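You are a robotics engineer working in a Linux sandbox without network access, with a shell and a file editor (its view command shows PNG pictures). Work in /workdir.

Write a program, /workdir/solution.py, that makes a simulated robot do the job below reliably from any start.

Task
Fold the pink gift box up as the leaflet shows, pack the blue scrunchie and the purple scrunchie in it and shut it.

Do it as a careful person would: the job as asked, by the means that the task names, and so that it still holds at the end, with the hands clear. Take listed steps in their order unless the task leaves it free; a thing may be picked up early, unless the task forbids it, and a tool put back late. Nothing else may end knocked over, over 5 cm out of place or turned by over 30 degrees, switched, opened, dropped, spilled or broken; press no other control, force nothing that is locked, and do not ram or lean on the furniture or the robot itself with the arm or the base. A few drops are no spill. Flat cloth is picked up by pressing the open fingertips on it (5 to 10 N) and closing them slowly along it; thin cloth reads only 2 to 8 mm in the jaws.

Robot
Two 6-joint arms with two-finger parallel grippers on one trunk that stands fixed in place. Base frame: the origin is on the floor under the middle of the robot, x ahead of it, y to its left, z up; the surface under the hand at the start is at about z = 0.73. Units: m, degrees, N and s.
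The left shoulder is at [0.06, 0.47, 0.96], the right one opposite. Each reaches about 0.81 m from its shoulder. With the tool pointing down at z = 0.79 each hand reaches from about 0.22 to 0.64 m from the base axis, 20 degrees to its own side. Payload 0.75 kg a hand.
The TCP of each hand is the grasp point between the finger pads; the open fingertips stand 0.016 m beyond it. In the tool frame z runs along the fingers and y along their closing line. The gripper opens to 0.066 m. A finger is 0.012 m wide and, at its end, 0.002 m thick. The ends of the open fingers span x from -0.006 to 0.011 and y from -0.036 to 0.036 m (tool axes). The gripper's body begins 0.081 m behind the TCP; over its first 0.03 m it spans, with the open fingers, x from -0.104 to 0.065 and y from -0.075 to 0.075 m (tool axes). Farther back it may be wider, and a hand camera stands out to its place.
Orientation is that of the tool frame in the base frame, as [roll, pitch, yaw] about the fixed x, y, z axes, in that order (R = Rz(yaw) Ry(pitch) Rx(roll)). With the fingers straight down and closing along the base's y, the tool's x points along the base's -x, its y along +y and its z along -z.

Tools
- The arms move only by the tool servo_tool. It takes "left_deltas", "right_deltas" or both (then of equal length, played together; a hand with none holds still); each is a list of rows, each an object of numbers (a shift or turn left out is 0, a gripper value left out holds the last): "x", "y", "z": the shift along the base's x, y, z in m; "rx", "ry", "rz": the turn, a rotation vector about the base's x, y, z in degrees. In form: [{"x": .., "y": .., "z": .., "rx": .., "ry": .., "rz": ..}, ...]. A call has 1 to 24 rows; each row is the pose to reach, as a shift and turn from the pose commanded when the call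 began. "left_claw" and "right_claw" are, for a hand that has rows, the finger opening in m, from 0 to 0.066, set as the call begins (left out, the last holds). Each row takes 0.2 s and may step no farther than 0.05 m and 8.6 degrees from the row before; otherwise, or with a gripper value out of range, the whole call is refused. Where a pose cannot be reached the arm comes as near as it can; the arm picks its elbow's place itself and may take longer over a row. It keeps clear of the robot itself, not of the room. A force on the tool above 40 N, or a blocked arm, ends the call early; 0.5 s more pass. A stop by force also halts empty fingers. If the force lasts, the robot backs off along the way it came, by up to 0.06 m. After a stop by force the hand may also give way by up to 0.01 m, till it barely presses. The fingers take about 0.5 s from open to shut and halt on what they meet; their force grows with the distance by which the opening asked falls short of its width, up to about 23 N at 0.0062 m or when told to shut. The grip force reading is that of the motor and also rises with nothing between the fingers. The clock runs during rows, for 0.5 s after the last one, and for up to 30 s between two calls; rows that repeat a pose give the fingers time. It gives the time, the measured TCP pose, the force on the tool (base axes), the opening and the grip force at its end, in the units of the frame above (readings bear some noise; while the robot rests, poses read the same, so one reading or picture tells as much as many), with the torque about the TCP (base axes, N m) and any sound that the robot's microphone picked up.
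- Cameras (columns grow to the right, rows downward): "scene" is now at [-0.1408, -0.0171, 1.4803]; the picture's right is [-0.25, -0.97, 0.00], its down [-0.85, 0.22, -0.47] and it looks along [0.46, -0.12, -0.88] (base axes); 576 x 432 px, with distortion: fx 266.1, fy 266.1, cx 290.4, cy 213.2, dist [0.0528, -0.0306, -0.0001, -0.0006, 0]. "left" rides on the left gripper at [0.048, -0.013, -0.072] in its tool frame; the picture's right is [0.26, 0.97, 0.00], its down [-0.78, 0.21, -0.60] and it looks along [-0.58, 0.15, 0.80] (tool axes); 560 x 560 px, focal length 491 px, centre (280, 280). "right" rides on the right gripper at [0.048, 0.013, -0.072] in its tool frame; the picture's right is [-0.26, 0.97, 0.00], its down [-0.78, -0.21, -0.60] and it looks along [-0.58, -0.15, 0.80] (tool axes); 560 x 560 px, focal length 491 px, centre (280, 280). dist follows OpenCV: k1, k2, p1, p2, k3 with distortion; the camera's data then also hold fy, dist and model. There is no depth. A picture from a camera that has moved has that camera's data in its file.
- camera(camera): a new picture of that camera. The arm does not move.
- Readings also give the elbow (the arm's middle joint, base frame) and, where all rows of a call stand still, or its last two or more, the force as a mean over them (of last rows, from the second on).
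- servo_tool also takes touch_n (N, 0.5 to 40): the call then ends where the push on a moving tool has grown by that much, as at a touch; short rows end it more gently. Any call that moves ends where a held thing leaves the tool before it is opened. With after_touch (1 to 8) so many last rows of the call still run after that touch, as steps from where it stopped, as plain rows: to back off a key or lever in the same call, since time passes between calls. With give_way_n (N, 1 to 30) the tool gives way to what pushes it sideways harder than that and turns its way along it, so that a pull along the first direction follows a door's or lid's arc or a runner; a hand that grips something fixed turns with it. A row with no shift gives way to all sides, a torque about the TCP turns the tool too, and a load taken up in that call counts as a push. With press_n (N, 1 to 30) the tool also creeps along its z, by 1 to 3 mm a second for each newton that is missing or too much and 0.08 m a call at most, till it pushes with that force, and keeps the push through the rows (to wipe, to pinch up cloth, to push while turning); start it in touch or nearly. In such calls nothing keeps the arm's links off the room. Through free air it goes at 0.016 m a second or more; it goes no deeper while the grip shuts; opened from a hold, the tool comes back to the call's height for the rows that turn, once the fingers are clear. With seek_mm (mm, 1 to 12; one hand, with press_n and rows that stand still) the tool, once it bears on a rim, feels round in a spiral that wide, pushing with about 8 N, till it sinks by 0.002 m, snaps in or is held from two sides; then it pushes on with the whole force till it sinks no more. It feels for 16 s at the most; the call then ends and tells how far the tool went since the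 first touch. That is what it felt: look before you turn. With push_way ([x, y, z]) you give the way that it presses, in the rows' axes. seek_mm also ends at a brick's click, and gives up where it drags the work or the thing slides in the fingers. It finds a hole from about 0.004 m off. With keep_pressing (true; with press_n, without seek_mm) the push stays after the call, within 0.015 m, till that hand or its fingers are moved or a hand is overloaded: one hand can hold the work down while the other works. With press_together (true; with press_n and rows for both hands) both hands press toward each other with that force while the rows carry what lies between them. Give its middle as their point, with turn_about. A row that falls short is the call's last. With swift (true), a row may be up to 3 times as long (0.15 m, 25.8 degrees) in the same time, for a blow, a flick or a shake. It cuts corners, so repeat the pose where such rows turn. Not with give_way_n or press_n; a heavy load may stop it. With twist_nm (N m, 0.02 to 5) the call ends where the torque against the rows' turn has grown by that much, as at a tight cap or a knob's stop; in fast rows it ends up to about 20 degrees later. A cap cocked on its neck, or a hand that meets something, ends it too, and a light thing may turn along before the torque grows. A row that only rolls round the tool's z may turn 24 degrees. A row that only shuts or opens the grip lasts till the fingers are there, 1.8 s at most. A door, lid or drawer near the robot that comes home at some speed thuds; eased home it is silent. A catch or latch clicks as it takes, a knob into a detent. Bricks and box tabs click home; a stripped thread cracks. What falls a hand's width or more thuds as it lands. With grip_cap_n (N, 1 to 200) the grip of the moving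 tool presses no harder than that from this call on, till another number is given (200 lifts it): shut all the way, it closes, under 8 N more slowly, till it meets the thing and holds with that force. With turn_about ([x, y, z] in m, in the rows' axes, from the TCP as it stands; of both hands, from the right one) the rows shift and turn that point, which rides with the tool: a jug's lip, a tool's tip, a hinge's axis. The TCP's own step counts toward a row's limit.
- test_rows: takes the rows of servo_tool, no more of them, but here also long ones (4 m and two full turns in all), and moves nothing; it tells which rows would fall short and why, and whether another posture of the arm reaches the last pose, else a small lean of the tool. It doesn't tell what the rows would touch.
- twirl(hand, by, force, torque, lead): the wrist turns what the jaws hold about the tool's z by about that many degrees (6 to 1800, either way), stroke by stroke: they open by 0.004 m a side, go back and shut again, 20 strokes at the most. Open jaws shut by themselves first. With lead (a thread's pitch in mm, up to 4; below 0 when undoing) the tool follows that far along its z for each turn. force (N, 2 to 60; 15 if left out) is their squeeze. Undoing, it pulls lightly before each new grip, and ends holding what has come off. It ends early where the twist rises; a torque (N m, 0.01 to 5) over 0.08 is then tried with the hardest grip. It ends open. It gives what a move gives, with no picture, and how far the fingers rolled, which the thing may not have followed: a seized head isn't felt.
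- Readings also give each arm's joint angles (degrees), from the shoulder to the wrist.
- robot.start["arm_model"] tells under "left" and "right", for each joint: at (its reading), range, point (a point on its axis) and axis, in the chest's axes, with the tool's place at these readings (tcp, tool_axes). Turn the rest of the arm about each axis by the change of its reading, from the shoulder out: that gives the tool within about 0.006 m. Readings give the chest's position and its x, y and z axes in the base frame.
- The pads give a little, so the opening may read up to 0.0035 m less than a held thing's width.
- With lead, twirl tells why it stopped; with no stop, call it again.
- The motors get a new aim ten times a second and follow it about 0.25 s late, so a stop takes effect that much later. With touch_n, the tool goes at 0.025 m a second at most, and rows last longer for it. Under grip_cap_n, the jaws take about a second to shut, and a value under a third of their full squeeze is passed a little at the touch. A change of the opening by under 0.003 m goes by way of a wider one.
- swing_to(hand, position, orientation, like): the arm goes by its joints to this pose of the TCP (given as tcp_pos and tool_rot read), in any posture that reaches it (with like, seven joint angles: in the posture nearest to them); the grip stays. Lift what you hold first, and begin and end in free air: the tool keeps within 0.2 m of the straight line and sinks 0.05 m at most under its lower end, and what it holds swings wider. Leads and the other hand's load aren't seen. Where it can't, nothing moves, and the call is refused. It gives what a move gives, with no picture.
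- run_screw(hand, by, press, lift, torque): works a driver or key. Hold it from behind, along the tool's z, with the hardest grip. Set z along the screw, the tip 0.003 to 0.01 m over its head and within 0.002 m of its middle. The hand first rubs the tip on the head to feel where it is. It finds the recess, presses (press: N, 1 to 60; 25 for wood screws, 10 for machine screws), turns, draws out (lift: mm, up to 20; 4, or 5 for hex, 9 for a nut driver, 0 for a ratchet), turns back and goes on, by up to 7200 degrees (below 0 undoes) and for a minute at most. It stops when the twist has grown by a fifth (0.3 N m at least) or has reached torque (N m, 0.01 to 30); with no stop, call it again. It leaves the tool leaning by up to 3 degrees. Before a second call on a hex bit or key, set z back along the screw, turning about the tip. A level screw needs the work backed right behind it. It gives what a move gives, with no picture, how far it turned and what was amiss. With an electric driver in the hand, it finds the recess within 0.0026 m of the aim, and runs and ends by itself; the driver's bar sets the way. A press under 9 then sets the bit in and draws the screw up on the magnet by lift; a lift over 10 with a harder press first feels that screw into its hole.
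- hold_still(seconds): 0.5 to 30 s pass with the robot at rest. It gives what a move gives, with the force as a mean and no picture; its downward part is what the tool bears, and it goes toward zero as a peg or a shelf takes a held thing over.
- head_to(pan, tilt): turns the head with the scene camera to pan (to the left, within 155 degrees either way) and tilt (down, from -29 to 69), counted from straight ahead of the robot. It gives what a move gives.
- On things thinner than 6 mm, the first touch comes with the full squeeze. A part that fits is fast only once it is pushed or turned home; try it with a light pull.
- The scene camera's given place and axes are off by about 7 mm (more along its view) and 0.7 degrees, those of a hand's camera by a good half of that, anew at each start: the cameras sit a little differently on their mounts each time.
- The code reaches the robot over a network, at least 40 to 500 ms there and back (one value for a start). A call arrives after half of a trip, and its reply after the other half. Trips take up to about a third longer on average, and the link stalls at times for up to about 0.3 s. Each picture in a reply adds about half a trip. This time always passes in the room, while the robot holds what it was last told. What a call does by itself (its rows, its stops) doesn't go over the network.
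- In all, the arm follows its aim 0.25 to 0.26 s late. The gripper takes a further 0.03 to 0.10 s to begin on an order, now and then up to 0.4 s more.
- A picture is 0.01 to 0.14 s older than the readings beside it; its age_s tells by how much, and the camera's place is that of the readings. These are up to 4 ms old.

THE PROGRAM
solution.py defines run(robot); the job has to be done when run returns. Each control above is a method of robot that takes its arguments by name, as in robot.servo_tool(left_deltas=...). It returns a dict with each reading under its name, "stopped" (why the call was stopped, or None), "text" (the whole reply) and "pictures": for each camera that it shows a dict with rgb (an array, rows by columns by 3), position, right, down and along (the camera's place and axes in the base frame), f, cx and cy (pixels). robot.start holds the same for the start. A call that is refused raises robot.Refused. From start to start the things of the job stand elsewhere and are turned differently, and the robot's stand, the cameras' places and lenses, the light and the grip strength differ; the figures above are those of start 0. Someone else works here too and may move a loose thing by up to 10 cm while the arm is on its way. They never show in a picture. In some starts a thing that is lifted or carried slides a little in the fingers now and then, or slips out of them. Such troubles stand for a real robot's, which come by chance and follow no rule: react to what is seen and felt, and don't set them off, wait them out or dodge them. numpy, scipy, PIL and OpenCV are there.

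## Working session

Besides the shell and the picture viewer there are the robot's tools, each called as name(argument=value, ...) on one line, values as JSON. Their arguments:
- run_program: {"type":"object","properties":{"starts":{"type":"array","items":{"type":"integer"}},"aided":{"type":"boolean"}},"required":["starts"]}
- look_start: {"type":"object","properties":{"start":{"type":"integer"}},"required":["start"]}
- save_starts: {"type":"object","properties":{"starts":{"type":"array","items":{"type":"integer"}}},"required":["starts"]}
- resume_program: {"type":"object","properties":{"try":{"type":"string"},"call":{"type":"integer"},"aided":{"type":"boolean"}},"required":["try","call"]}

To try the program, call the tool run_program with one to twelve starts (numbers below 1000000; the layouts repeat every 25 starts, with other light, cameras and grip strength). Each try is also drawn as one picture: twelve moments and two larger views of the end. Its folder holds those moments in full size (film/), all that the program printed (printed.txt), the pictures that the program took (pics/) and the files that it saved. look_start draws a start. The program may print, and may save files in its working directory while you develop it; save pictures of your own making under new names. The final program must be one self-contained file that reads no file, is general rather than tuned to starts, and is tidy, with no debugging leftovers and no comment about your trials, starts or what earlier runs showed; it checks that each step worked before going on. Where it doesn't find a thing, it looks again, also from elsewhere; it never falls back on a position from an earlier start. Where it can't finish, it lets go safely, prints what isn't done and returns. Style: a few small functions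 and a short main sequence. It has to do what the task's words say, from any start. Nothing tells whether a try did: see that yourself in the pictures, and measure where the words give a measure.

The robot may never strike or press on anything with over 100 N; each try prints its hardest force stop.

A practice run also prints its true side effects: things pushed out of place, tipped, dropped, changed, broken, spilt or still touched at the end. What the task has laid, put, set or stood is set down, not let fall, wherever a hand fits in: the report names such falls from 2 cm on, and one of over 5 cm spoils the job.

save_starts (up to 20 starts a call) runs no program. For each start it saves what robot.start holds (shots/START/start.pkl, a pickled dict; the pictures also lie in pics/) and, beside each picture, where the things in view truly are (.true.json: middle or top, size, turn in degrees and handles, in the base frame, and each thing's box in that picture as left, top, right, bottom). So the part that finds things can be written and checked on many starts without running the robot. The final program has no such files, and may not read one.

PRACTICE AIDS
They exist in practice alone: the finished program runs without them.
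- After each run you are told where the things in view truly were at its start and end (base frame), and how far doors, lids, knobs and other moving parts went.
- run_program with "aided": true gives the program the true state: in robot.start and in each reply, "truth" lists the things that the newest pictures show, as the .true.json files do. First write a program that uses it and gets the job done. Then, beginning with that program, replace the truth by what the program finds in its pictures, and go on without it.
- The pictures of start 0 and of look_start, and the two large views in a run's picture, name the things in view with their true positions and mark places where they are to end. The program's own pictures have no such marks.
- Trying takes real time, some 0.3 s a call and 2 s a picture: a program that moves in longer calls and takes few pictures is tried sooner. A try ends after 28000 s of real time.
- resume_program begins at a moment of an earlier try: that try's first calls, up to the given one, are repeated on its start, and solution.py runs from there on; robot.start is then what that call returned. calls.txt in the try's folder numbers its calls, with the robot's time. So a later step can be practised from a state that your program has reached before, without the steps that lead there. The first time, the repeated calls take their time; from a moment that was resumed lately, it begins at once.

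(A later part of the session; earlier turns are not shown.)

```bash
cd /workdir; cat src/d_fold.py
```

```text
# ---------------------------------------------------------------- ways to bend card

class Crease:
    """Poses for work at a crease: the jaws close across it and the fingers lean along it."""

    def __init__(self, point, out, along, lean):
        self.origin, self.out, along = (np.array([*v, 0.0]) for v in (point, out, along))
        z, x = along * sin(lean) - EZ * cos(lean), -along * cos(lean) - EZ * sin(lean)
        self.R, self.axis, self.along = np.c_[x, np.cross(z, x), z], np.cross(self.out, EZ), along
        self.corner = 7.5 if lean > 0 else -2.5

    def finger(self, w):
        """The lowest corner of the inner (w > 0) or outer (w < 0) fingertip, with the jaws |w| apart."""
        return np.array([self.corner, -np.sign(self.R[:, 1] @ self.out) * w / 2, 0])

    def pose(self, d, z, tilt=0, w=0):
        """That fingertip d beyond the crease at height z, the hand tilted inwards about the crease."""
        return frame(self.origin + self.out * d + EZ * z, rotm(self.axis * tilt) @ self.R) @ shift(*-self.finger(w))

    def view(self, d=15, back=25, z=80):
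        return shift(*-back * self.along) @ self.pose(d, z)


def pin(hand, pose, height=80):
    """Presses the shut fingertips on the card, unless they are there already. Tells whether the hand moved."""
    if hand.load.any() and norm(between(hand.aim(), pose)[:3]) < 7:
        return False
    hand.travel(shift(z=7) @ pose, 0, height)
    hand.go(pose)
    hand.stay(load=15)
    note('pin', hand)  #D
    return True


def level(hand, crease, d, w):
    """Feels for the card and for the table beside it; gives the tilt that sets one fingertip on each."""
    def feel(d, z, tilt, w):
        hand.go(crease.pose(d, z + 7, tilt, w), load=0, claw=abs(w))
        hand.go(*[crease.pose(d, z, tilt, w)] * 2, load=6)
        felt = apply(hand.at(), crease.finger(w))[2] - z
        hand.go(crease.pose(d, z + 7, tilt, w), load=0)
        log('  felt %.1f bias %.1f' % (felt, hand.bias))  #D
        return felt

    hand.bias = np.clip(hand.bias - feel(d, CARD, 2, w), -5, 5)
    return atan(np.clip(feel(d + w + 4, 0, -6, -w), 0, 2) - CARD, w)


def crimp(hand, crease, length, push, gap=5, last=33):
    """Starts a fold: one fingertip bears on the card inside the crease, the other grips the edge and lifts it."""
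    w = min(OPEN, length + 22)
    d = length + gap - w
    even = level(hand, crease, d, w)
    for lift in (-0.4, -1.2, 0.4):
        tilt = even + atan(lift, w)
        hand.go(crease.pose(d, 10, tilt, w), load=0, claw=w)
        hand.go(*[crease.pose(d, CARD, tilt, w)] * 2, load=6)
        hand.go(*[crease.pose(d, CARD, tilt, w - gap - 1)] * 3, load=9, claw=w - 20, cap=9)
        note(' shut', hand)  #D
        hand.go(*[crease.pose(d, CARD, tilt + t, w - gap - 2) for t in np.arange(0.4, 3.3, 0.4)], load=push)
        for tilt in (14, 24, last):
            hand.go(crease.pose(d, CARD + 0.06 * tilt, tilt, hand.width), claw=w - 26 if tilt > 20 else None)
            held = hand.width > hand.claw + 2
            if not held:
                break
        note(' crimp %d' % tilt, hand)  #D
        hand.go(crease.pose(d, CARD + 0.06 * tilt, tilt, hand.width), load=2)
        hand.go(crease.pose(d, 9, tilt, w - 6), crease.pose(d, 11, tilt, w), crease.pose(d, 12, 3, w),
                load=0, claw=w, cap=FULL_GRIP)
        if held or tilt > 20:
            return


def sweep(hand, crease, length, start, end, presses, w, radius, tilt):
    """The outer finger gets under a lifted edge and bends the panel so far over that it springs back upright."""
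    def pose(t, bite=0):
        if t <= 90:
            z = 1.5 + length * sin(t) - np.interp(t, [40, 90], [15, 11])
            return crease.pose(length * cos(t) + 1.5 * sin(t) - bite, max(3.5, z), -4, -w)
        r = np.interp(t, [90, 125], [length - 11, radius])
        return crease.pose(*r * ray(t) + 1.5 * ray(t - 90) + [0, 1.5], np.interp(t, [90, 130], [-4, tilt]), -w)

    start = max(start, 16)
    hand.go(shift(z=10) @ pose(start, -8), pose(start, -8), load=0, claw=w)
    hand.go(*[pose(t, 4 * (t < 50)) for t in np.linspace(start, end, 14)], step=10)
    for end, force in presses:
        if not hand.go(*[pose(end)] * 2, load=force * (EZ * cos(end) - crease.out * sin(end)), fix=8 * (end > 150)):
            break
    note(' swept', hand)  #D
    hand.go(*[pose(t) for t in np.linspace(end, 70, 9)], pose(70, -12), load=0)


def shove(hand, crease, length, start, end, spiral=0.0):
    """The shut fingers slide under a lifted edge and push the panel over."""
    tilt, slope = -38, 63

    def pose(t, back=0):
        face = 1.5 * ray(t - 90) + [0, 1.5]
        if t < slope:
            edge = length * ray(t) + face
            d, z = edge - min(12, (edge[1] - 4) / sin(slope)) * ray(slope)
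        else:
            d, z = (length - 12 - (t - slope) * spiral) * ray(t) + face
        return crease.pose(d - 2 * cos(180 + tilt) + back, max(3.5, z - 2 * sin(180 + tilt)), tilt)

    hand.travel(shift(z=20) @ pose(start, 8), 0, 60)
    hand.go(pose(start, 8), *[pose(t) for t in np.linspace(start, end, 18)], step=10)
    note(' shoved', hand)  #D
    hand.go(*[pose(t) for t in np.linspace(end, 70, 6)], pose(70, 12))


def pinch(hand, crease, z):
    """Takes an upright wall between the fingers; tells whether it is there."""
    hand.travel(crease.pose(4, z), 52)
    hand.go(*[crease.pose(0, z)] * 4, claw=0, cap=FULL_GRIP)
    note(' pinch', hand)  #D
    return 0.8 < hand.width < 14


def let_go(hand):
    hand.stay(3, claw=52)
    hand.rise()


def repeat(what, done, action, tries=4):
    """Acts till a check finds the step done."""
    for _ in range(tries):
        if done():
            return
        action()
    if not done():
        raise Unfinished(what)


# ---------------------------------------------------------------- the steps of the leaflet

BENCH = (380, -40)  # where both arms reach every part of the blank
SIDES = {-1: 'near ', 1: 'far '}


def carry(rig, x, y):
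    """Drags the box by an upright side till it lies square at that place."""
    hand, eyes = rig.right, rig.eyes

    def there():
        return (np.abs(eyes.x[BOX] - [x, y, 0]) < [12, 16, 5]).all()

    def drag():
        sides = [s for s in ((-1, 1) if eyes.x[BOX][0] > 365 else (1, -1)) if eyes.fold(SIDES[s] + 'side') > 60]
        crease = Crease((sides[0] * 86.5, -20), (sides[0], 0), (0, 1), 5)
        rig.left.park()
        hand.inspect(crease.view(-15, 50))
        if pinch(hand, crease, 20):
            start, goal = eyes.x[BOX].copy(), np.array([x, y, 0])
            moves = [inv(eyes.box()) @ flat(*place) for place in np.linspace(start, goal, 9)]
            hand.go(*[move @ crease.pose(0, 22) for move in moves], moves[-1] @ crease.pose(0, 20))
            eyes.assume(BOX, goal, [8, 8, 3])
        let_go(hand)
        hand.inspect(crease.view(-15, 50))

    repeat('moving the box', there, drag)


def fold_panel(hand, view, name, upright, start, finish, prepare):
    """Crimps a panel while it lies flat, then bends it over, till it stands."""
    eyes = hand.eyes
    for _ in range(7):
        prepare()
        hand.inspect(view, name)
        angle = eyes.fold(name)
        if angle > upright:
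            return
        acted = start() if angle < 7 else finish(angle)
        if acted:
            eyes.expect(name, 15 if angle < 7 else upright + 10, 15)
    raise Unfinished('folding the ' + name)


def fold_side(rig, s, place=None):
    hand, eyes, name = rig.right, rig.eyes, SIDES[s] + 'side'
    crease = Crease((s * 86.5, -42), (s, 0), (0, 1), 12)
    spot = pointing(-s * 28, 55, CARD, leaning(0, -41) if s > 0 else leaning(-12, -37))

    def hold():
        if pin(rig.left, spot):
            hand.inspect(crease.view())

    def start():
        hold()
        crimp(hand, crease, 49, 23 if s > 0 else 18)
        return True

    def finish(angle):
        hold()
        sweep(hand, crease, 49, angle, 135, ((142, 12), (151, 20), (160, 22), (162, 22)), 60, 43, -22)
        for ear in ('front ear', 'back ear'):
            eyes.expect(SIDES[s] + ear, -38, 12)
        return True

    fold_panel(hand, crease.view(), name, 76, start, finish, lambda: place and carry(rig, *place))
    rig.left.rise()


def fold_ear(rig, s, end):
    """One hand pinches the side while the other swings its ear round against it."""
    name = SIDES[s] + ('front ear' if end < 0 else 'back ear')
    hand, holder, y, z = (rig.right, rig.left, 45, 15) if end < 0 else (rig.left, rig.right, -22, 24)
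    side, R = Crease((s * 86.5, y), (s, 0), (0, end), 37), leaning(10 if s > 0 else -22, -end * 40)
    view = pointing(s * 86.5 - 45, end * 80, 85, R)

    def pose(t):
        r = np.interp(t, [90, 170], [34, 29])
        return pointing(s * (86.5 - r * sin(t) - 6.5 * sin(max(0, t - 90))), end * (60.7 + r * cos(t)), 32, R)

    def swing():
        if pinch(holder, side, z):
            hand.travel(pose(-72), 0)
            hand.go(*[pose(t) for t in np.linspace(-55, 178, 18)])
            hand.stay(4, load=4 * s * EX)
            note(' ear', hand, holder)  #D
            hand.go(*[pose(t) for t in np.linspace(160, 62, 6)], load=0)
            hand.rise()
            rig.eyes.expect(name, 90)
        let_go(holder)

    def folded():
        hand.inspect(view, name)
        return rig.eyes.fold(name) > 60

    hand.travel(view, OPEN)
    holder.travel(side.pose(4, 80), 52)
    repeat('folding the ' + name, folded, swing, 3)


def fold_inner_wall(rig):
    hand, R = rig.right, leaning(0, -38)
    top, inner = Crease((0, -112.9), (0, -1), (1, 0), 4), Crease((15, -119.9), (0, -1), (1, 0), -5)

    def start():
        if pin(rig.left, pointing(0, 90, CARD, R)):
            hand.inspect(top.view())
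        crimp(hand, top, 53.8, 18, gap=4)
        rig.eyes.expect('top', 2, 2)
        return True

    def finish(angle):
        hand.travel(inner.pose(60, 60, -38), 0, 60)
        pin(rig.left, pointing(0, -80, CARD, R))
        shove(hand, inner, 46.8, max(11, angle), 168, 0.05)
        hand.rise(60)
        pin(rig.left, pointing(5, 15, CARD, leaning(0, -42)), 25)
        rig.eyes.expect('top', 5, 3)
        return True

    hand.travel(top.view(), OPEN)
    fold_panel(hand, top.view(), 'inner', 62, start, finish, lambda: carry(rig, *BENCH))


def lift_front(rig):
    """Lifts the front wall off the table by the upright inner wall."""
    hand, crease = rig.right, Crease((22, -64.1), (0, -1), (1, 0), -5)

    def pose(t):
        return crease.pose(*48.8 * ray(t) + 7 * ray(t + 5) + 29 * ray(93 + 0.47 * t) + [0, 1.5], 0.47 * t)

    hand.travel(crease.pose(55, 32), 50)
    hand.go(*[crease.pose(53, 32)] * 4, claw=0)
    hand.go(*[pose(t) for t in (*np.linspace(0, 46, 7), 34, 22)])
    hand.stay(claw=60)
    rig.eyes.expect('front', 15, 6)


def roll_front(rig, start):
    """The outer finger raises the front wall; then the closing jaws roll the inner wall down over the ears."""
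    hand, crease = rig.right, Crease((52, -62.1), (0, -1), (1, 0), -8)

    def pose(t):
        d, z = np.interp(t, [20, 50, 90], [48, 42, 39]) * ray(t) + 1.5 * ray(t - 90) + [0, 1.5]
        return crease.pose(d, z - np.interp(t, [20, 50], [9, 0]), np.interp(t, [20, 50], [-40, -45]), -OPEN)

    hand.go(crease.pose(68, 60, -30, -OPEN), crease.pose(64, 8, -40, -OPEN), load=0, claw=OPEN)
    for angles in ((20, 30, 40, 50), (60, 70), (80, 90), (90,)):
        hand.go(*map(pose, angles), step=10, fix=10 * (angles[0] > 20))
    note(' raised', hand)  #D
    for z, tilt, w in ((39, -45, 58), (35, -38, 52), (27.7, -30, 48), (23.4, -22, 40.5), (20.3, -13, 31),
                       (18.4, -6, 23.4), (15.8, -2, 16), (14, 0, 0)):
        hand.go(*[crease.pose(1.5, z, tilt, -max(w, 10))] * 2, claw=w, fix=6)
        note(' down', hand)  #D
    hand.go(*[crease.pose(1.5, 12, 0, -10)] * 3, load=15)
    note(' pushed', hand)  #D


def seat_front(rig):
    """The other hand presses the rolled wall down till its tabs drop into their slots."""
    hand, presser, R = rig.right, rig.left, leaning(8, -25, 270)
    held = hand.at()
    hand.go(held, held, load=0)
    presser.travel(pointing(-45, -59, 60, R))
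    presser.go(*[pointing(-45, -59, 52, R)] * 2)
    presser.go(*[pointing(-45, -59, 54, R)] * 2, load=12)
    hand.stay(claw=7)
    for force in (18, 24, 28):
        presser.go(*[pointing(-45, -58, 52, R)] * 2, load=force)
        note(' ridge', hand, presser)  #D
    hand.stay(claw=30)
    note(' released', hand, presser)  #D
    presser.rise(90)
    presser.travel(pointing(-18, 60, 90, leaning(0, -42)))
    hand.rise()
    for name, angle in (('front', 90), ('top', 83), ('inner', 97)):
        rig.eyes.expect(name, angle)


def fold_front(rig):
    hand, eyes = rig.right, rig.eyes
    view = Crease((20, -64.1), (0, -1), (1, 0), -5).view(45, 45, 85)
    for _ in range(7):
        hand.inspect(view, 'front', 'inner')
        angle = eyes.fold('front')
        if angle > 78:
            return
        if pin(rig.left, pointing(5, 15, CARD, leaning(0, -42))):
            hand.inspect(view)
        if angle < 9:
            lift_front(rig)
        else:
            roll_front(rig, angle)
            seat_front(rig)
    raise Unfinished('locking the front wall')


def fold_wing(rig, s, place):
    hand, name = rig.left, SIDES[s] + 'wing'
    crease = Crease((s * 82, 198), (s, 0), (0, -s), 5.5 * s)
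    spot = pointing(-62, 123, CARD, leaning(30, 22, 150)) if s > 0 else pointing(10, 122, CARD, leaning(0, 40))
    view = crease.view(0, 10)

    def hold():
        if pin(rig.right, spot):
            hand.inspect(view)

    def start():
        hold()
        crimp(hand, crease, 40.6, 22 if s > 0 else 18, last=31)
        return True

    def finish(angle):
        hold()
        sweep(hand, crease, 40.6, angle, 160, ((170, 4), (180, 8)), 50, 32, -10)
        return True

    fold_panel(hand, view, name, 80, start, finish, lambda: carry(rig, *place))
    rig.right.travel(pointing(0, 40, 90, leaning(0, 40)))


def fold_flap(rig):
    hand, R = rig.left, leaning(0, 40)
    crease = Crease((0, 231.1), (0, 1), (1, 0), 4)

    def start():
        if pin(rig.right, pointing(8, 100, CARD, R)):
            hand.inspect(crease.view())
        crimp(hand, crease, 39.3, 18)
        return True

    def finish(angle):
        hand.travel(crease.pose(50, 60, -38), 0, 60)
        pin(rig.right, pointing(-8, 152, CARD, leaning(0, 33)), 25)
        shove(hand, crease, 39.3, max(14, angle), 152)
        hand.rise(60)
        rig.right.rise(20)
        rig.right.travel(pointing(8, 100, 20, R), height=20)
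        return True

    fold_panel(hand, crease.view(), 'flap', 58, start, finish, lambda: carry(rig, *BENCH))


BACK = Crease((0, 64.1), (0, 1), (1, 0), 8)


def behind(point, tilt, w):
    """A fingertip's back against the outside of the back wall or lid."""
    return BACK.pose(*point - 2 * ray(180 + tilt), tilt, w)


def under_lid(t, w, back=0):
    """A fingertip under the lid while it and the back wall lean at angle t."""
    radius = (114 if w else 132) + t / 12
    return behind(radius * ray(t) + 1.5 * ray(t - 90) + [back, 1.5], np.interp(t, [25, 47, 90], [-52, -46, -40]), w)


def lift_back(rig):
    """Lifts the lid and the back wall by the flap, keeping them taut."""
    hand, flap = rig.left, rig.eyes.fold('flap')

    def pose(t, away=0):
        d, z = (167 + min(3, t / 5)) * ray(t) + (24 + away) * ray(t + flap) + [0, 1.5]
        return BACK.pose(d, z, t + flap - 90)

    hand.go(pose(0, 40), pose(0), claw=40)
    hand.stay(4, claw=0)
    hand.go(*[pose(t) for t in (*np.linspace(0, 58, 8), 48, 38, 28, 20)])
    hand.go(pose(20), pose(20), pose(20, 35), claw=50)
    rig.eyes.expect('back', 17)


def raise_back(rig, start):
    hand = rig.left
    hand.go(behind(np.array([215, 150]), -30, 0), under_lid(start - 3, 0, 60), under_lid(start - 3, 0), claw=0)
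    hand.go(*[under_lid(t, 0) for t in np.linspace(start, 93, 10)])
    note(' back up', hand, rig.right)  #D
    hand.go(*[under_lid(t, 0) for t in np.linspace(80, 33, 6)], under_lid(30, 0, 70))
    rig.eyes.expect('back', 33)


LID_VIEW = BACK.view(165, 60, 170)


def fold_back(rig):
    for _ in range(5):
        rig.left.inspect(LID_VIEW, 'back', height=170)
        angle = rig.eyes.fold('back')
        if angle > 27:
            return rig.right.rise()
        if pin(rig.right, pointing(8, -2, CARD, leaning(0, 24))):
            rig.left.inspect(LID_VIEW, height=170)
        if angle < 11:
            lift_back(rig)
        else:
            raise_back(rig, angle)
    raise Unfinished('raising the back wall')


def over_lid(t):
    """The upper fingertip on the outside of the lid, folded by t with the back wall upright."""
    return behind(np.interp(t, [0, 30, 60], [72, 45, 35]) * ray(90 + t) + 1.5 * ray(t) + [0, 50.5], -40, 44)


def on_flap(lid, flap, away=0):
    """The shut fingertips on the outside of the flap."""
    y, z = 118 * ray(90 + lid) + 19 * ray(90 + lid + flap) + (1.5 + away) * ray(lid + flap) + [64.1, WALL]
    return pointing(0, y, z, leaning(0, 50))


def fold_lid_over(rig):
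    """The right hand holds the front wall while the left one raises the back wall and bends the lid over."""
    left, right, start = rig.left, rig.right, rig.eyes.fold('back')
    pin(right, pointing(0, -59, 52, leaning(0, 42)))
    right.stay(load=np.array([0, 5, -16]))
    left.go(behind(np.array([215, 170]), -30, 0), under_lid(start, 44, 70), under_lid(start, 44), claw=44)
    left.go(*[under_lid(t, 44) for t in np.linspace(start + 5, 90, 7)])
    for angles in ((10, 20, 30), (40, 52)):
        left.go(*map(over_lid, angles), fix=6)
        note(' over', left, right)  #D
    right.rise(58)
    right.go(pointing(0, -95, 85, leaning(0, 42)))
    left.go(*[over_lid(60)] * 2, fix=6)


def tuck_lid(rig):
    """The right hand steers the flap in behind the front wall and presses the lid home."""
    left, right, flap, R = rig.left, rig.right, rig.eyes.fold('flap') - 3, leaning(0, 25)
    right.go(on_flap(60, flap, 25), on_flap(60, flap, 5))
    left.trim = np.zeros(6)
    for lid, flap in ((60, 85), (62, 100), (64, 112), (70, 112), (76, 108)):
        rig.play({right: right.line([on_flap(lid, flap)] * 2), left: left.line([over_lid(lid - 2)] * 2)})
        note(' tuck', left, right)  #D
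    right.go(on_flap(76, 108, 12), pointing(0, -70, 100, leaning(0, 50)), pointing(0, -40, 100, R))
    for z in (70, 60, 52):
        right.go(*[pointing(0, -42, z, R)] * 2)
    right.stay(load=12)
    note(' pressed', left, right)  #D
    left.go(shift(0, 40, 60) @ over_lid(76))
    right.rise(100)
    for name in ('back', 'lid', 'flap'):
        rig.eyes.expect(name, 88)


def shut_lid(rig):
    left, right = rig.left, rig.right
    left.inspect(LID_VIEW, 'back', height=170)
    right.inspect(pointing(-45, -75, 100, leaning(0, 42)))
    fold_lid_over(rig)
    tuck_lid(rig)
    right.inspect(pointing(-45, -75, 100, leaning(0, 42)), 'lid')
```

```bash
cd /workdir; cat src/e_job.py src/z_dbg.py; cat build.py l.sh ed.py
```

```text
# ---------------------------------------------------------------- the scrunchies

def find_scrunchie(rig, colour):
    for shot in rig.views():
        place = rig.eyes.scrunchie(shot, colour)
        log('scene', colour, place, truth_of(rig, colour + ' scrunchie'))  #D
        if place is not None:
            return place
    raise Unfinished('the %s scrunchie was not found' % colour)


def reaching(hand, place, z, azimuth=None):
    """The open jaws round a place, leaning outwards as far as the arm's reach needs."""
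    out = place - SHOULDER[hand.name][:2]
    lean = np.interp(norm(out), [580, 640, 720], [10, 26, 50])
    R = rotm(EZ * (atan(out[1], out[0]) if azimuth is None else azimuth)) @ leaning(lean, 0)
    return inv(hand.eyes.box()) @ frame((*place, z + 5 * sin(lean)), R) @ shift(x=-2.5)


def pick(rig, colour):
    """Takes a scrunchie between the fingers of the nearer hand and gives that hand."""
    for _ in range(5):
        place = find_scrunchie(rig, colour)
        hand = rig.left if place[1] > rig.eyes.x[BOX][1] else rig.right
        for _ in range(3):
            grasp = reaching(hand, place, 3)
            hand.travel(above(shift(*25 * grasp[:3, 0]) @ grasp, 80), OPEN, 160)
            hand.stay()
            seen = rig.eyes.scrunchie(rig.shoot(hand.name), colour)
            log(hand.name, colour, seen)  #D
            if seen is None or norm(seen - place) < 15:
                break
            place = seen
        if seen is not None:
            grasp = reaching(hand, seen, 3)
            hand.go(grasp @ shift(z=-35), grasp @ shift(z=-20))
            hand.go(grasp, grasp, step=8)
            hand.stay(6, claw=0, cap=14)
            note(' grasp', hand)  #D
            hand.go(grasp @ shift(z=-40), step=10)
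            note(' lifted', hand)  #D
            if hand.width > 8:
                return hand
        hand.park(height=160)
    raise Unfinished('picking up the %s scrunchie' % colour)


def set_down(hand, pose):
    hand.travel(above(pose, 70), height=160)
    if hand.width > 8:
        hand.go(pose, pose, step=12)
        hand.stay(3, claw=min(OPEN, max(hand.width + 8, 62)), cap=FULL_GRIP)
        note(' set down', hand)  #D
    hand.rise(160)


def in_the_way(rig, places, benches):
    """Which places the blank would sweep over or the fingers would need."""
    outline = cv2.convexHull(POINTS[:, :2].astype(np.float32))
    boxes = [(flat(*place, 0), 55) for place in benches]
    boxes += [(flat(*place), 36) for place in np.linspace(rig.eyes.x[BOX], (*benches[0], 0), 6)[1:]]
    return np.array([any(cv2.pointPolygonTest(outline, apply(inv(box), (*p, 0))[:2].tolist(), True) > -margin
                         for box, margin in boxes) for p in places])


def free_spot(rig, place, benches):
    """The nearest bare bit of table that is out of the way and well off the leaflet."""
    shot = rig.shoot('scene')
    table, places = rig.eyes.table_view(shot, shot.table)
    pink = rig.eyes.table_view(shot, shot.pink)[0] > 0.9
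    table = (table > 0.5) | (norm(places - place, axis=2) < 45)
    leaflet = pink & (places[..., 0] > rig.eyes.x[BOX][0] + 225)
    room = [4 * cv2.distanceTransform(m.astype(np.uint8), cv2.DIST_L2, 5) for m in (table, ~leaflet)]
    shoulder = SHOULDER['left' if place[1] > 0 else 'right'][:2]
    spots = places[(room[0] > 50) & (room[1] > 150) & (places[..., 0] > 290) & (norm(places - shoulder, axis=2) < 620)]
    spots = spots[np.argsort(norm(spots - place, axis=1))][:3000:3]
    spots = spots[~in_the_way(rig, spots, benches) & ~in_the_way(rig, spots - [0, 10 * np.sign(place[1])], benches)]
    return spots[0] if len(spots) else None


def clear_away(rig, colour, benches):
    for _ in range(3):
        place = find_scrunchie(rig, colour)
        spot = free_spot(rig, place, benches) if in_the_way(rig, [place], benches)[0] else None
        log('clear', colour, place, spot)  #D
        if spot is None:
            return
        hand = pick(rig, colour)
        set_down(hand, reaching(hand, spot, 4))
        hand.park(height=160)


def pack(rig, colour):
    def packed():
        x, y, _ = apply(inv(rig.eyes.box()), (*find_scrunchie(rig, colour), 0))
        return abs(x) < 75 and abs(y) < 50

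    def put_in():
        hand = pick(rig, colour)
        x, azimuth = (-35, -90) if hand is rig.left else (35, 0)
        place = apply(rig.eyes.box(), (x, 3, 0))[:2]
        set_down(hand, reaching(hand, place, CARD + 5, rig.eyes.x[BOX][2] + azimuth))
        hand.park(height=160)

    repeat('packing the %s scrunchie' % colour, packed, put_in)


# ---------------------------------------------------------------- the job

def survey(robot):
    """Finds the blank; gives the rig, mirrored if the lid lies to the right."""
    rig = Rig(robot, robot.start)
    for mirrored in (True, False):
        for hand in rig.hands:
            hand.park()
        rig.eyes.x[BOX] = *BENCH, 0
        rig.find_box(180)
        if cos(rig.eyes.x[BOX][2]) > 0:
            break
        rig = Rig(robot, rig.reply, mirrored)
    return rig


def calibrate(hand, end):
    """Looks at the blank from several sides to learn the errors of an arm and its camera."""
    eyes, shots = hand.eyes, []
    views = ((-50, 130, 0, -10, 180), (-20, 170, 0, -20, 110), (-70, 60, 5, -35, 160), (0, 130, -15, -10, 200),
             (-60, 150, 0, -20, 130), (-40, 100, 0, -25, 170))
    for x, y, lean_x, lean_y, camera in views:
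        R = rotm(-EZ * eyes.x[BOX][2]) @ leaning(lean_x, end * lean_y, end * camera)
        shots.append(hand.inspect(pointing(x, end * y + 40, 110, R), height=110))
        if len(shots) > 3 and eyes.see_fingers(shots):
            log('fingers', eyes.last[0], eyes.last[1].ravel(), eyes.x[JOINTS[hand.name]], eyes.x[MOUNT[hand.name]])  #D
            return hand.park()
    raise Unfinished('the fingertips could not be made out')


def benches(rig):
    """Places for work on the near edge, which needs table under it, and the far one, which needs room."""
    shot = rig.shoot('scene')
    bare, places = rig.eyes.table_view(shot, shot.table)
    edges = [places[np.argmax(column > 0.5), 0, 0] for column in np.where(places[..., 0] > 200, bare, 0)[:, 100:230].T]
    near = np.clip(np.percentile(edges, 20) + 138, BENCH[0], 445)
    far = np.clip(rig.eyes.x[BOX][0] + 40, 355, BENCH[0])
    log('benches', near, far)  #D
    return {-1: (near, BENCH[1] - 0.8 * (near - BENCH[0])), 1: (far, BENCH[1])}


def plan(rig):
    place = benches(rig)
    place = rig.place = getattr(rig, 'place', place)  #D
    first = -1 if rig.eyes.x[BOX][0] > 368 else 1
    used = [place[-first], BENCH]
    return [
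        ('clearing the table', lambda: [clear_away(rig, colour, used) for colour in ('blue', 'purple')]),
        ('the first side', lambda: fold_side(rig, first)),
        ('the second side', lambda: fold_side(rig, -first, place[-first])),
        ('the front ears', lambda: [carry(rig, *BENCH), fold_ear(rig, 1, -1), fold_ear(rig, -1, -1)]),
        ('the back ears', lambda: [fold_ear(rig, 1, 1), fold_ear(rig, -1, 1)]),
        ('the inner wall', lambda: fold_inner_wall(rig)),
        ('the front wall', lambda: fold_front(rig)),
        ('the far wing', lambda: fold_wing(rig, 1, place[1])),
        ('the near wing', lambda: fold_wing(rig, -1, place[-1])),
        ('the flap', lambda: fold_flap(rig)),
        ('the back wall', lambda: fold_back(rig)),
        ('the scrunchies', lambda: [[h.park(height=160) for h in rig.hands], pack(rig, 'blue'), pack(rig, 'purple')]),
        ('the lid', lambda: shut_lid(rig))]


def run(robot):
    rig, first = resumed(robot)
    try:
        if rig is None:
            rig = survey(robot)
            calibrate(rig.left, 1)
            calibrate(rig.right, -1)
            rig.steps = plan(rig)
        else:
            rig.steps = plan_again(rig)
        for k, (name, step) in enumerate(rig.steps):
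            if first <= k <= LAST:
                mark(rig, k, name)
                step()
        for hand in rig.hands:
            hand.park(height=130)
        rig.shoot('scene')
        note('END')
    except Unfinished as trouble:
        log('UNFINISHED', trouble)
        print('UNFINISHED', trouble)


import pickle, base64
np.set_printoptions(precision=1, suppress=True, linewidth=200)
DBG = dict(n=0, truth={}, shown={}, rig=None)
SHORT = {'front wall': 'front', 'wall top': 'top', 'inner wall': 'inner', 'back wall': 'back', 'lid': 'lid', 'lid flap': 'flap'}
def log(*a):
    with open('log.txt', 'a') as f: print(*a, file=f)
def took(r):
    DBG['n'] += 1; DBG['click'] = DBG.get('click') or 'click' in r['text']
    for t in r.get('truth', []): DBG['truth'][t['name']] = t
    if r.get('stopped') or 'out of reach' in r['text']: log(DBG['n'], 'STOP', r['stopped'], [l[:150] for l in r['text'].split('\n') if 'reach' in l])
def true_folds():
    rig = DBG['rig']; m = rig.mirror[1, 1] if rig else 1; out = {}
    for n, t in DBG['truth'].items():
        if 'now' in t:
            n = n[14:]; out[SHORT.get(n) or n.replace('lid wing', 'wing').replace('left', 'near' if m > 0 else 'far').replace('right', 'far' if m > 0 else 'near')] = t['now']
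    return out
def truth_of(rig, name):
    t = DBG['truth'].get(name)
    return None if t is None else np.r_[np.array(t['centre'][:2]) * [1e3, 1e3 * rig.mirror[1, 1]], t['yaw'] if rig.mirror[1, 1] > 0 else (360 - t['yaw']) % 360 - 180]
def ab(n): return n if ' ' not in n else ''.join(w[0] for w in n.split())
def changes():
    out = []
    for n, v in true_folds().items():
        if abs(v - DBG['shown'].get(n, 0)) >= 2.5: DBG['shown'][n] = v; out.append('%s=%.0f' % (ab(n), v))
    if DBG['click']: out.append('CLICK'); DBG['click'] = False
    return ' '.join(out)
def I(v): return '[' + ' '.join('%.0f' % x for x in v) + ']'
def note(tag, *hands):
    log(DBG['n'], tag, *['%s%s w%.1f F%.0f' % (h.name[0], I(between(h.aim(), h.at())[:3]), h.width, h.force[2]) for h in hands], changes())
def seen_log(hand, ok, aim, doubted):
    e = hand.eyes; DBG['rig'] = hand.rig; t = truth_of(hand.rig, 'pink gift box'); T = true_folds()
    H = jacobian(lambda x: (inv(flat(*x[BOX])) @ tcp(hand.name, hand.q + e.errors(hand.name, x)) @ shift(z=TIP))[:3, 3], e.x, range(45), [.01] * 45)
    off = ['%s:%.0f/%.0f' % (ab(n), e.fold(n), T.get(n, np.nan)) for n in PANELS if n in doubted or (n in T and abs(e.fold(n) - T[n]) > 7)]
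    log(DBG['n'], 'look' if ok else 'BADLOOK', hand.name[0], I(e.last), 'jump', I(between(aim, hand.aim())[:3]), 'sd%.1f' % np.sqrt(np.diag(H @ e.P[:45, :45] @ H.T)).max(), I(e.x[BOX]), '' if t is None else 'err' + I(e.x[BOX] - t), *off, changes())
def plain(o): return {k: v for k, v in o.__dict__.items() if k not in ('rig', 'eyes', 'robot', 'hands', 'left', 'right', 'steps', 'reply')}
def mark(rig, k, name):
    DBG['rig'] = rig; log('==', k, name, 'call', DBG['n'])
    pickle.dump((k, DBG['n'], [plain(o) for o in (rig, rig.eyes, rig.left, rig.right)]), open('mark%d.pkl' % k, 'wb'))
def resumed(robot):
    if not RESUME: return None, 0
    k, n, S = pickle.loads(base64.b64decode(RESUME)); rig = Rig.__new__(Rig); rig.robot = robot; rig.eyes = Eyes()
    rig.left, rig.right = rig.hands = [Hand.__new__(Hand) for _ in 'lr']
    for o, s in zip((rig, rig.eyes, rig.left, rig.right), S): o.__dict__.update(s)
    for h in rig.hands: h.rig, h.eyes = rig, rig.eyes
    DBG['rig'] = rig; DBG['n'] = n
    return rig, k
plan_again = plan
import sys, base64, pickle, glob
src = ''.join(open(f).read() for f in sorted(glob.glob('src/*.py'))); res = ''; last = 99
for a in sys.argv[1:]:
    if a.endswith('.pkl'): res = base64.b64encode(open(a, 'rb').read()).decode(); print('resume at call', pickle.load(open(a, 'rb'))[1])
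    else: last = int(a)
open('solution.py', 'w').write(src + 'RESUME = %r\nLAST = %d\n' % (res, last))
D=$(ls -d runs/* | tail -1); [ -n "$1" ] && D=$(ls -d runs/*start$1 | tail -1); cat $D/log.txt | cut -c1-170
import glob
def rep(a, b, n=1):
    hits = [f for f in sorted(glob.glob('/workdir/src/*.py')) if a in open(f).read()]; c = sum(open(f).read().count(a) for f in hits)
    assert c == n or (n == 0 and c), (c, a)
    for f in hits: s = open(f).read().replace(a, b); open(f, 'w').write(s)
def swap(start, end, new):
    """replace from start up to (not including) end"""
    f = [f for f in sorted(glob.glob('/workdir/src/*.py')) if start in open(f).read()]; assert len(f) == 1, (f, start); s = open(f[0]).read(); assert s.count(start) == 1, start
    a = s.index(start); b = s.index(end, a + 1) if end else len(s); open(f[0], 'w').write(s[:a] + new + s[b:])
```

```bash
cd /workdir; sh l.sh; tail -5 runs/048_start0/calls.txt; ls runs/048_start0 runs/048_start0/pics; cat mock2.py
```

```text
search True (634, 1, 0) [409.8 -41.8  16.2]
7 look l [91 0 0] jump [3 3 -2] sd3.7 [409 -43 16] err[4 -1 0] 
9 look l [171 0 4] jump [4 -2 4] sd2.9 [406 -42 16] err[1 -0 0] 
11 look l [127 2 0] jump [-0 1 -0] sd2.1 [405 -42 17] err[0 -0 1] 
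14 look l [87 0 0] jump [-1 0 0] sd2.4 [406 -42 17] err[1 0 1] 
fingers [1.2 2.4 1.9 1.9] [ 0.  -0.5 -1.   0.   0.   0.5  0.   0.  -1.   0.5  0.   0.   0.  -0.5  0.   0. ] [ 1.6 -0.3  0.2 -3.3  1.2 -0.2] [-2.5  0.8 -0.9  0.1  0.1  0. 
17 look r [94 0 0] jump [7 7 6] sd3.6 [406 -42 17] err[1 -0 1] 
19 look r [134 0 0] jump [-3 -0 -2] sd3.2 [408 -41 17] err[3 1 1] 
21 look r [97 0 0] jump [-1 -2 -1] sd2.2 [407 -42 17] err[2 0 1] 
24 look r [76 0 0] jump [-1 -1 -2] sd2.7 [408 -40 17] err[3 2 1] 
fingers [-4.5 -0.1 -1.   0.1] [0. 0. 0. 0. 0. 0. 3. 2. 0. 0. 0. 0. 0. 0. 0. 0.] [ 0.5 -0.  -0.1  0.  -2.3  0.6] [ 1.7  1.1 -0.  -0.1  0.   0.1]
benches 386.0 380.0
== 0 clearing the table call 26
scene blue [559.5 215.3] [ 563.  213. -127.]
clear blue [559.5 215.3] None
scene purple [ 510.2 -352.5] [ 506. -358.  -65.]
clear purple [ 510.2 -352.5] None
== 1 the first side call 28
30 look r [144 0 0] jump [-1 -0 0] sd1.6 [409 -39 17] err[4 3 1] ns:-0/-0 
34 pin l[-1 0 -2] w0.0 F11 
36 look r [127 0 0] jump [-0 -0 0] sd2.2 [409 -38 17] err[4 4 1] 
  felt -1.8 bias 0.0
  felt 0.3 bias 1.8
45  shut r[-2 -0 0] w57.9 F12 
49  crimp 33 r[-3 0 -1] w54.4 F18 ns=42
54 look r [94 1 0] jump [-1 -0 0] sd2.9 [409 -37 17] err[4 5 1] ns:16/17 ns=17
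60  swept r[-1 1 -1] w60.3 F21 nbe=-78 nfe=-77 ns=161
64 look r [63 2 0] jump [-2 4 0] sd2.6 [411 -39 18] err[5 2 1] ns:88/86 nbe=-38 nfe=-38 ns=86
== 2 the second side call 65
68 look r [132 1 0] jump [1 -1 0] sd1.2 [410 -40 18] err[4 1 1] 
71  pinch r[-2 0 -0] w2.0 F2 ns=89
76 look r [128 1 0] jump [2 1 0] sd1.4 [378 -40 -0] err[4 2 1] ns=87
78 look r [129 1 0] jump [-0 -0 -0] sd1.8 [379 -40 -0] err[5 2 1] fs:-0/0 
82 pin l[-1 0 -3] w0.0 F8 
84 look r [125 0 0] jump [1 -1 -0] sd2.4 [379 -40 -0] err[6 2 1] 
  felt -0.1 bias 1.8
  felt 0.4 bias 1.9
93  shut r[1 -1 0] w56.7 F4 
97  crimp 33 r[7 -9 -1] w46.1 F8 fs=36
98 STOP stopped in row 2 (right hand): the held thing left the tool; the commanded pose is now the measured one []
106 look r [138 0 4] jump [7 3 1] sd2.8 [375 -39 -2] err[7 3 2] fs:12/14 fs=14
112  swept r[0 0 -0] w58.4 F25 fbe=-79 ffe=-78 fs=161
116 look r [88 1 4] jump [7 5 -1] sd2.1 [370 -40 -4] err[4 2 1] fs:87/86 fbe=-38 ffe=-38 fs=86
== 3 the front ears call 117
121 look r [130 1 1] jump [-3 -0 1] sd1.2 [372 -39 -4] err[5 3 1] ffe:-39/-38 
124  pinch l[-0 -2 -0] w2.0 F0 fbe=-10 fs=89
128  ear r[2 0 -0] w0.0 F-4 l[0 -1 2] w2.1 F-5 ffe=171
134 look r [78 27 0] jump [-2 1 -0] sd1.3 [373 -41 -4] err[4 3 0] ffe:90/92 fbe:-38/-22 fbe=-22 ffe=92
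138 BADLOOK r [12 55 2] jump [0 -0 -0] sd26.6 [373 -41 -4] err[4 3 0] nfe:-37/-37 fbe:-38/-22 
search True (284, 1, 0) [369.6 -41.8  -3.4]
141 BADLOOK r [13 19 0] jump [0 0 0] sd26.7 [370 -42 -3] err[1 2 1] nfe:-37/-37 fbe:-38/-22 
search True (289, 1, 0) [369.6 -41.6  -3.3]
144 look r [47 16 1] jump [-3 -1 -1] sd1.1 [371 -41 -3] err[2 3 1] nfe:-37/-37 fbe:-38/-22 
147  pinch l[0 1 -1] w2.0 F5 nbe=-11 ns=90
151  ear r[0 0 0] w0.0 F-1 l[-0 -1 -0] w2.1 F3 nfe=172
157 BADLOOK r [12 28 4] jump [1 0 0] sd26.8 [371 -41 -3] err[4 5 2] nfe:90/94 nbe:-40/-22 fbe:-38/-22 nbe=-22 nfe=94 ns=87
search True (289, 4, 0) [369.3 -42.9  -3.8]
160 BADLOOK r [12 30 5] jump [0 0 0] sd26.6 [369 -43 -4] err[2 3 1] nfe:90/94 nbe:-40/-22 fbe:-38/-22 
search True (308, 6, 0) [369.  -42.9  -3.9]
163 look r [44 11 1] jump [-2 -0 -0] sd1.1 [370 -43 -4] err[3 3 1] nfe:90/94 nbe:-40/-22 fbe:-38/-22 
== 4 the back ears call 163
167 look l [57 12 0] jump [0 -0 -0] sd1.1 [370 -42 -4] err[3 4 1] nbe:-40/-22 fbe:-35/-22 
170  pinch r[1 1 1] w2.0 F-6 
174  ear l[1 1 -1] w0.0 F-4 r[2 1 2] w2.1 F-5 fbe=170
180 look l [57 1 0] jump [-3 1 0] sd1.3 [371 -43 -5] err[3 2 1] nbe:-40/-22 fbe:90/92 fbe=92
184 BADLOOK l [19 13 1] jump [0 0 -0] sd26.7 [371 -43 -5] err[3 2 1] nbe:-40/-22 
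search True (336, 3, 0) [369.9 -42.6  -4.5]
187 BADLOOK l [24 16 0] jump [0 0 0] sd26.6 [370 -43 -5] err[2 2 1] nbe:-40/-22 
search True (332, 3, 0) [369.7 -42.7  -4.5]
190 BADLOOK l [23 67 6] jump [0 0 0] sd26.5 [370 -43 -5] err[2 2 1] nbe:-39/-22 
search True (349, 9, 0) [369.7 -42.8  -4.6]
193 BADLOOK l [24 58 2] jump [0 0 0] sd26.5 [370 -43 -5] err[2 2 1] nbe:-39/-22 
search True (348, 7, 0) [369.7 -42.8  -4.5]
UNFINISHED the box could not be made out
190 306.9 s camera
191 309.5 s camera
192 311.1 s servo_tool
193 311.2 s camera
194 314.1 s camera
runs/048_start0:
calls.txt
film
film.png
log.txt
mark0.pkl
mark1.pkl
mark2.pkl
mark3.pkl
mark4.pkl
pics
printed.txt
solution.py

runs/048_start0/pics:
000_left.json
000_left.png
000_right.json
000_right.png
000_scene.json
000_scene.png
006_scene.json
006_scene.png
008_left.json
008_left.png
011_left.json
011_left.png
013_left.json
013_left.png
017_left.json
017_left.png
021_right.json
021_right.png
023_right.json
023_right.png
026_right.json
026_right.png
030_right.json
030_right.png
032_scene.json
032_scene.png
033_scene.json
033_scene.png
034_scene.json
034_scene.png
036_right.json
036_right.png
044_right.json
044_right.png
066_right.json
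066_right.png
079_right.json
079_right.png
084_right.json
084_right.png
094_right.json
094_right.png
096_right.json
096_right.png
103_right.json
103_right.png
129_right.json
129_right.png
140_right.json
140_right.png
147_right.json
147_right.png
161_right.json
161_right.png
166_right.json
166_right.png
167_scene.json
167_scene.png
169_right.json
169_right.png
170_scene.json
170_scene.png
172_right.json
172_right.png
186_right.json
186_right.png
187_scene.json
187_scene.png
189_right.json
189_right.png
190_scene.json
190_scene.png
192_right.json
192_right.png
196_left.json
196_left.png
211_left.json
211_left.png
215_left.json
215_left.png
216_scene.json
216_scene.png
218_left.json
218_left.png
219_scene.json
219_scene.png
221_left.json
221_left.png
222_scene.json
222_scene.png
224_left.json
224_left.png
225_scene.json
225_scene.png
import sys, pickle, json, os, numpy as np, traceback
K = {}; exec(open('kin.py').read(), K); exec(open('body.py').read(), K)
from kin import *
from rect0 import truth
from scipy.spatial import cKDTree
FOOT = {3: (.55, .19, .60, -.22), 13: (.60, .14, .53, -.27), 14: (.57, .06, .51, -.36), 16: (.53, .15, .555, -.27), 12: (.53, .30, .62, -.11), 19: (.56, .24, .65, -.17), 24: (.57, .30, .63, -.11), 22: (.59, .27, .65, -.14), 7: (.60, .12, .61, -.3), 6: (.59, .14, .59, -.28), 17: (.62, .36, .60, -.06), 4: (.59, .19, .60, -.22), 10: (.63, .15, .56, -.26), 18: (.62, .1, .60, -.3), 8: (.63, .05, .61, -.37), 21: (.64, .25, .73, -.16), 0: (.72, .15, .66, -.26), 1: (.66, .15, .61, -.26), 11: (.6, .12, .66, -.3), 20: (.63, .33, .65, -.08)}
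class Mock:
    class Refused(Exception): pass
    def __init__(s, k):
        s.k = k; s.start = pickle.load(open('/workdir/shots/%d/start.pkl' % k, 'rb')); s.seen = {}
        s.P = {h: pose(s.start, h) for h in SH}; s.q = {h: joints(s.start, h) for h in SH}; s.w = {h: .066 for h in SH}; s.n = 0; s.cap = 200; s.leaf = None; s.step = ''; s.rec = []
        if k in FOOT:
            a, b = np.reshape(FOOT[k], (2, 2)); n = np.array([a[1] - b[1], b[0] - a[0]]); n /= np.linalg.norm(n)
            s.leaf = cKDTree([[*(a + (b - a) * t + n * u * .46), .73 + u * .89] for t in np.linspace(0, 1, 70) for u in np.linspace(0, .3, 50)])
    def reply(s):
        s.n += 1; r = dict(stopped=None, text='', pictures={})
        if s.n > 1500: raise SystemExit('too many calls')
        for h in SH:
            q = s.true(h); p, R = fk(h, q)
            r.update({h + '_tcp_pos': p.tolist(), h + '_tool_rot': Rot.from_matrix(R).as_euler('xyz', degrees=True).tolist(), h + '_contact_force': [0, 0, 0], h + '_width': .055 if s.cap < 100 and s.w[h] < .055 else max(s.w[h], .002), h + '_joint angles': np.insert(np.degrees(q * MIR[h]), 2, 0).tolist()})
        return r
    def true(s, h):
        if not hasattr(s, 'rig'): return s.q[h]
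        a = [a for a in s.rig.hands if a.real == h][0]; g = np.radians(a.goal * (1 if a.name == h else MIR['left']))
        return g
    def check(s, qs, moving):
        w = min(K['clear'](qs, s.w), (99, ''))
        for h in moving:
            d = np.degrees(qs[h])
            if abs(d[4]) < 17 or d[4] > 122 or abs(d[5]) > 170 or abs(d[3]) > 170 or d[1] > 67 or d[2] < 25 or d[2] > 165: s.say('joints ' + h, 0, d.round())
            C = K['cloud'](h, qs[h], s.w[h])
            if s.leaf: 
                d = s.leaf.query(np.vstack(list(C.values())), distance_upper_bound=.03)[0].min() * 1e3
                if d < 20: s.say('leaflet ' + h, d, '')
            if hasattr(s, 'rig'):
                e = s.rig.eyes; B = cKDTree(NS['placed'](e.panels())[::3] @ s.rig.mirror / 1e3 + [0, 0, .73]); wh = s.where()
                for k, v in C.items():
                    if k == 'finger' and (s.touchy or v[:, 2].min() < .76): continue
                    d = B.query(v, distance_upper_bound=.02)[0].min() * 1e3
                    if d < (5 if k == 'finger' else 9): s.say('box ' + h + ' ' + k, d, '')
        if w[0] < 15: s.say(w[1], w[0], '')
    def say(s, what, d, x):
        w = s.where(); key = (w.split(':')[0] + '/' + s.step, what)
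        if key not in s.seen or d < s.seen[key][0]: s.seen[key] = d, '%s %s' % (x, w.split('>', 1)[-1])
    def servo_tool(s, **k):
        hs = [h for h in SH if h + '_deltas' in k]; P0 = dict(s.P); s.cap = k.get('grip_cap_n', s.cap); n = len(k[hs[0] + '_deltas'])
        for h in hs: assert 0 <= k[h + '_claw'] <= .066; s.w[h] = k[h + '_claw']
        for i in range(n):
            for h in hs:
                r = k[h + '_deltas'][i]; p0, R0 = P0[h]; pp, Rp = s.P[h]
                p = p0 + [r[c] for c in 'xyz']; R = Rot.from_rotvec([r[c] for c in ('rx', 'ry', 'rz')], degrees=True).as_matrix() @ R0
                if np.linalg.norm(p - pp) > .05 or Rot.from_matrix(R @ Rp.T).magnitude() > np.radians(8.6): s.say('ROW TOO LONG', 0, '')
                s.q[h] = ik(h, p, R, s.q[h]); s.P[h] = p, R
        return s.reply()
    def where(s): return '>'.join('%s:%d' % (f.name, f.lineno) for f in traceback.extract_stack() if f.filename.endswith('solution.py') and f.name not in ('play', 'send', 'run', '<lambda>', 'repeat', 'fold_panel', '<listcomp>', 'go', 'stay'))
    def swing_to(s, hand, position, orientation, like=None):
        s.P[hand] = np.array(position), Rot.from_euler('xyz', orientation, degrees=True).as_matrix(); s.q[hand] = ik(hand, *s.P[hand]); return s.reply()
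    def hold_still(s, seconds): return s.reply()
    def head_to(s, pan, tilt): return s.reply()
    def camera(s, camera): s.n += 1; return dict(stopped=None, text='', pictures={camera: s.start['pictures'][camera]})
CLEAR = '-n' not in sys.argv
code = compile(open('solution.py').read(), 'solution.py', 'exec')
for k in [int(a) for a in sys.argv[1:] if a[0] != '-'] or [0]:
    os.chdir('/workdir'); T = truth(k); d = 'tmp/mock%d' % k; os.makedirs(d, exist_ok=True); os.chdir(d); open('log.txt', 'w'); NS = {}; exec(code, NS); m = Mock(k); E = NS['Eyes']
    S = {c: np.array(T[c + ' scrunchie']['centre'][:2]) * 1e3 for c in ('blue', 'purple')}
    def see(e, shot, doubted=()): e.last = 0, 0, 0; return True
    def fingers(e, shots): e.last = np.zeros((2, 1)); return True
    E.see = see; E.see_fingers = fingers; E.scrunchie = lambda e, shot, c: S[c] * [1, m.rig.mirror[1, 1]]
    def wrap(name, f): g = NS[name]; NS[name] = lambda *a: f(g, *a)
    def survey(g, r): m.rig = g(r); return m.rig
    def pick(g, rig, c): S['held'] = c; return g(rig, c)
    def set_down(g, hand, p): S[S['held']] = (hand.eyes.box() @ p)[:2, 3] * [1, m.rig.mirror[1, 1]]; return g(hand, p)
    wrap('survey', survey); wrap('pick', pick); wrap('set_down', set_down)
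    rows0 = NS['Rig'].rows
    def rows(rig, paths):
        real = lambda a, q: np.radians(q * (1 if a.name == a.real else MIR['left'])); n = max(map(len, paths.values())); m.touchy = sys._getframe(2).f_code.co_name != 'travel'
        for a in rig.hands: m.w[a.real] = a.claw / 1e3
        for i in range(n):
            if i % 2 == 0 or i == n - 1:
                qs = {a.real: real(a, paths[a][min(i, len(paths[a]) - 1)] if a in paths else a.goal) for a in rig.hands}
                if m.step: m.rec.append((m.step, m.where(), [a.real for a in paths], qs, dict(m.w), rig.eyes.x.copy()))
                if CLEAR: m.check(qs, [a.real for a in paths])
        return rows0(rig, paths)
    NS['Rig'].rows = rows
    def mark(rig, k, name): m.step = str(k)
    NS['mark'] = mark; U = NS['Unfinished']; U.__init__ = lambda s, t: print('   raised', t, m.where())
    try: NS['run'](m)
    except Exception: traceback.print_exc()
    pickle.dump(m.rec, open('rec.pkl', 'wb')); print('layout', k, m.n, 'calls', [l.strip() for l in open('log.txt') if l.startswith('clear') and 'None' not in l or l.startswith('bench')])
    for (w, what), (d, x) in m.seen.items(): print('  ', w, '|', what, '%.0f' % d, x)
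```

```bash
cd /workdir; R=runs/048_start0/pics; python3 mont.py tmp/m.png 3 0.9 $R/140_right.png $R/161_right.png $R/172_right.png $R/196_left.png $R/211_left.png $R/215_left.png; cat mont.py
```

```text
import sys, numpy as np
from PIL import Image, ImageDraw
def mont(files, out, cols=3, rot=False, scale=1.0):
    ims=[Image.open(f).convert('RGB') for f in files]
    if rot: ims=[i.rotate(180) if 'scene' not in f and 'film' not in f else i for i,f in zip(ims,files)]
    ims=[i.resize((int(i.width*scale),int(i.height*scale)),Image.LANCZOS) for i in ims]
    w=max(i.width for i in ims); h=max(i.height for i in ims)
    rows=(len(ims)+cols-1)//cols
    M=Image.new('RGB',(w*min(cols,len(ims)),h*rows))
    for k,(i,f) in enumerate(zip(ims,files)):
        ImageDraw.Draw(i).text((4,4),f.split('/')[-1],fill=(255,255,0))
        M.paste(i,(k%cols*w,k//cols*h))
    M.save(out)
if __name__=='__main__':
    a=sys.argv[1:]
    rot='-r' in a; a=[x for x in a if x!='-r']
    mont(a[3:],a[0],int(a[1]),rot,float(a[2]))
```

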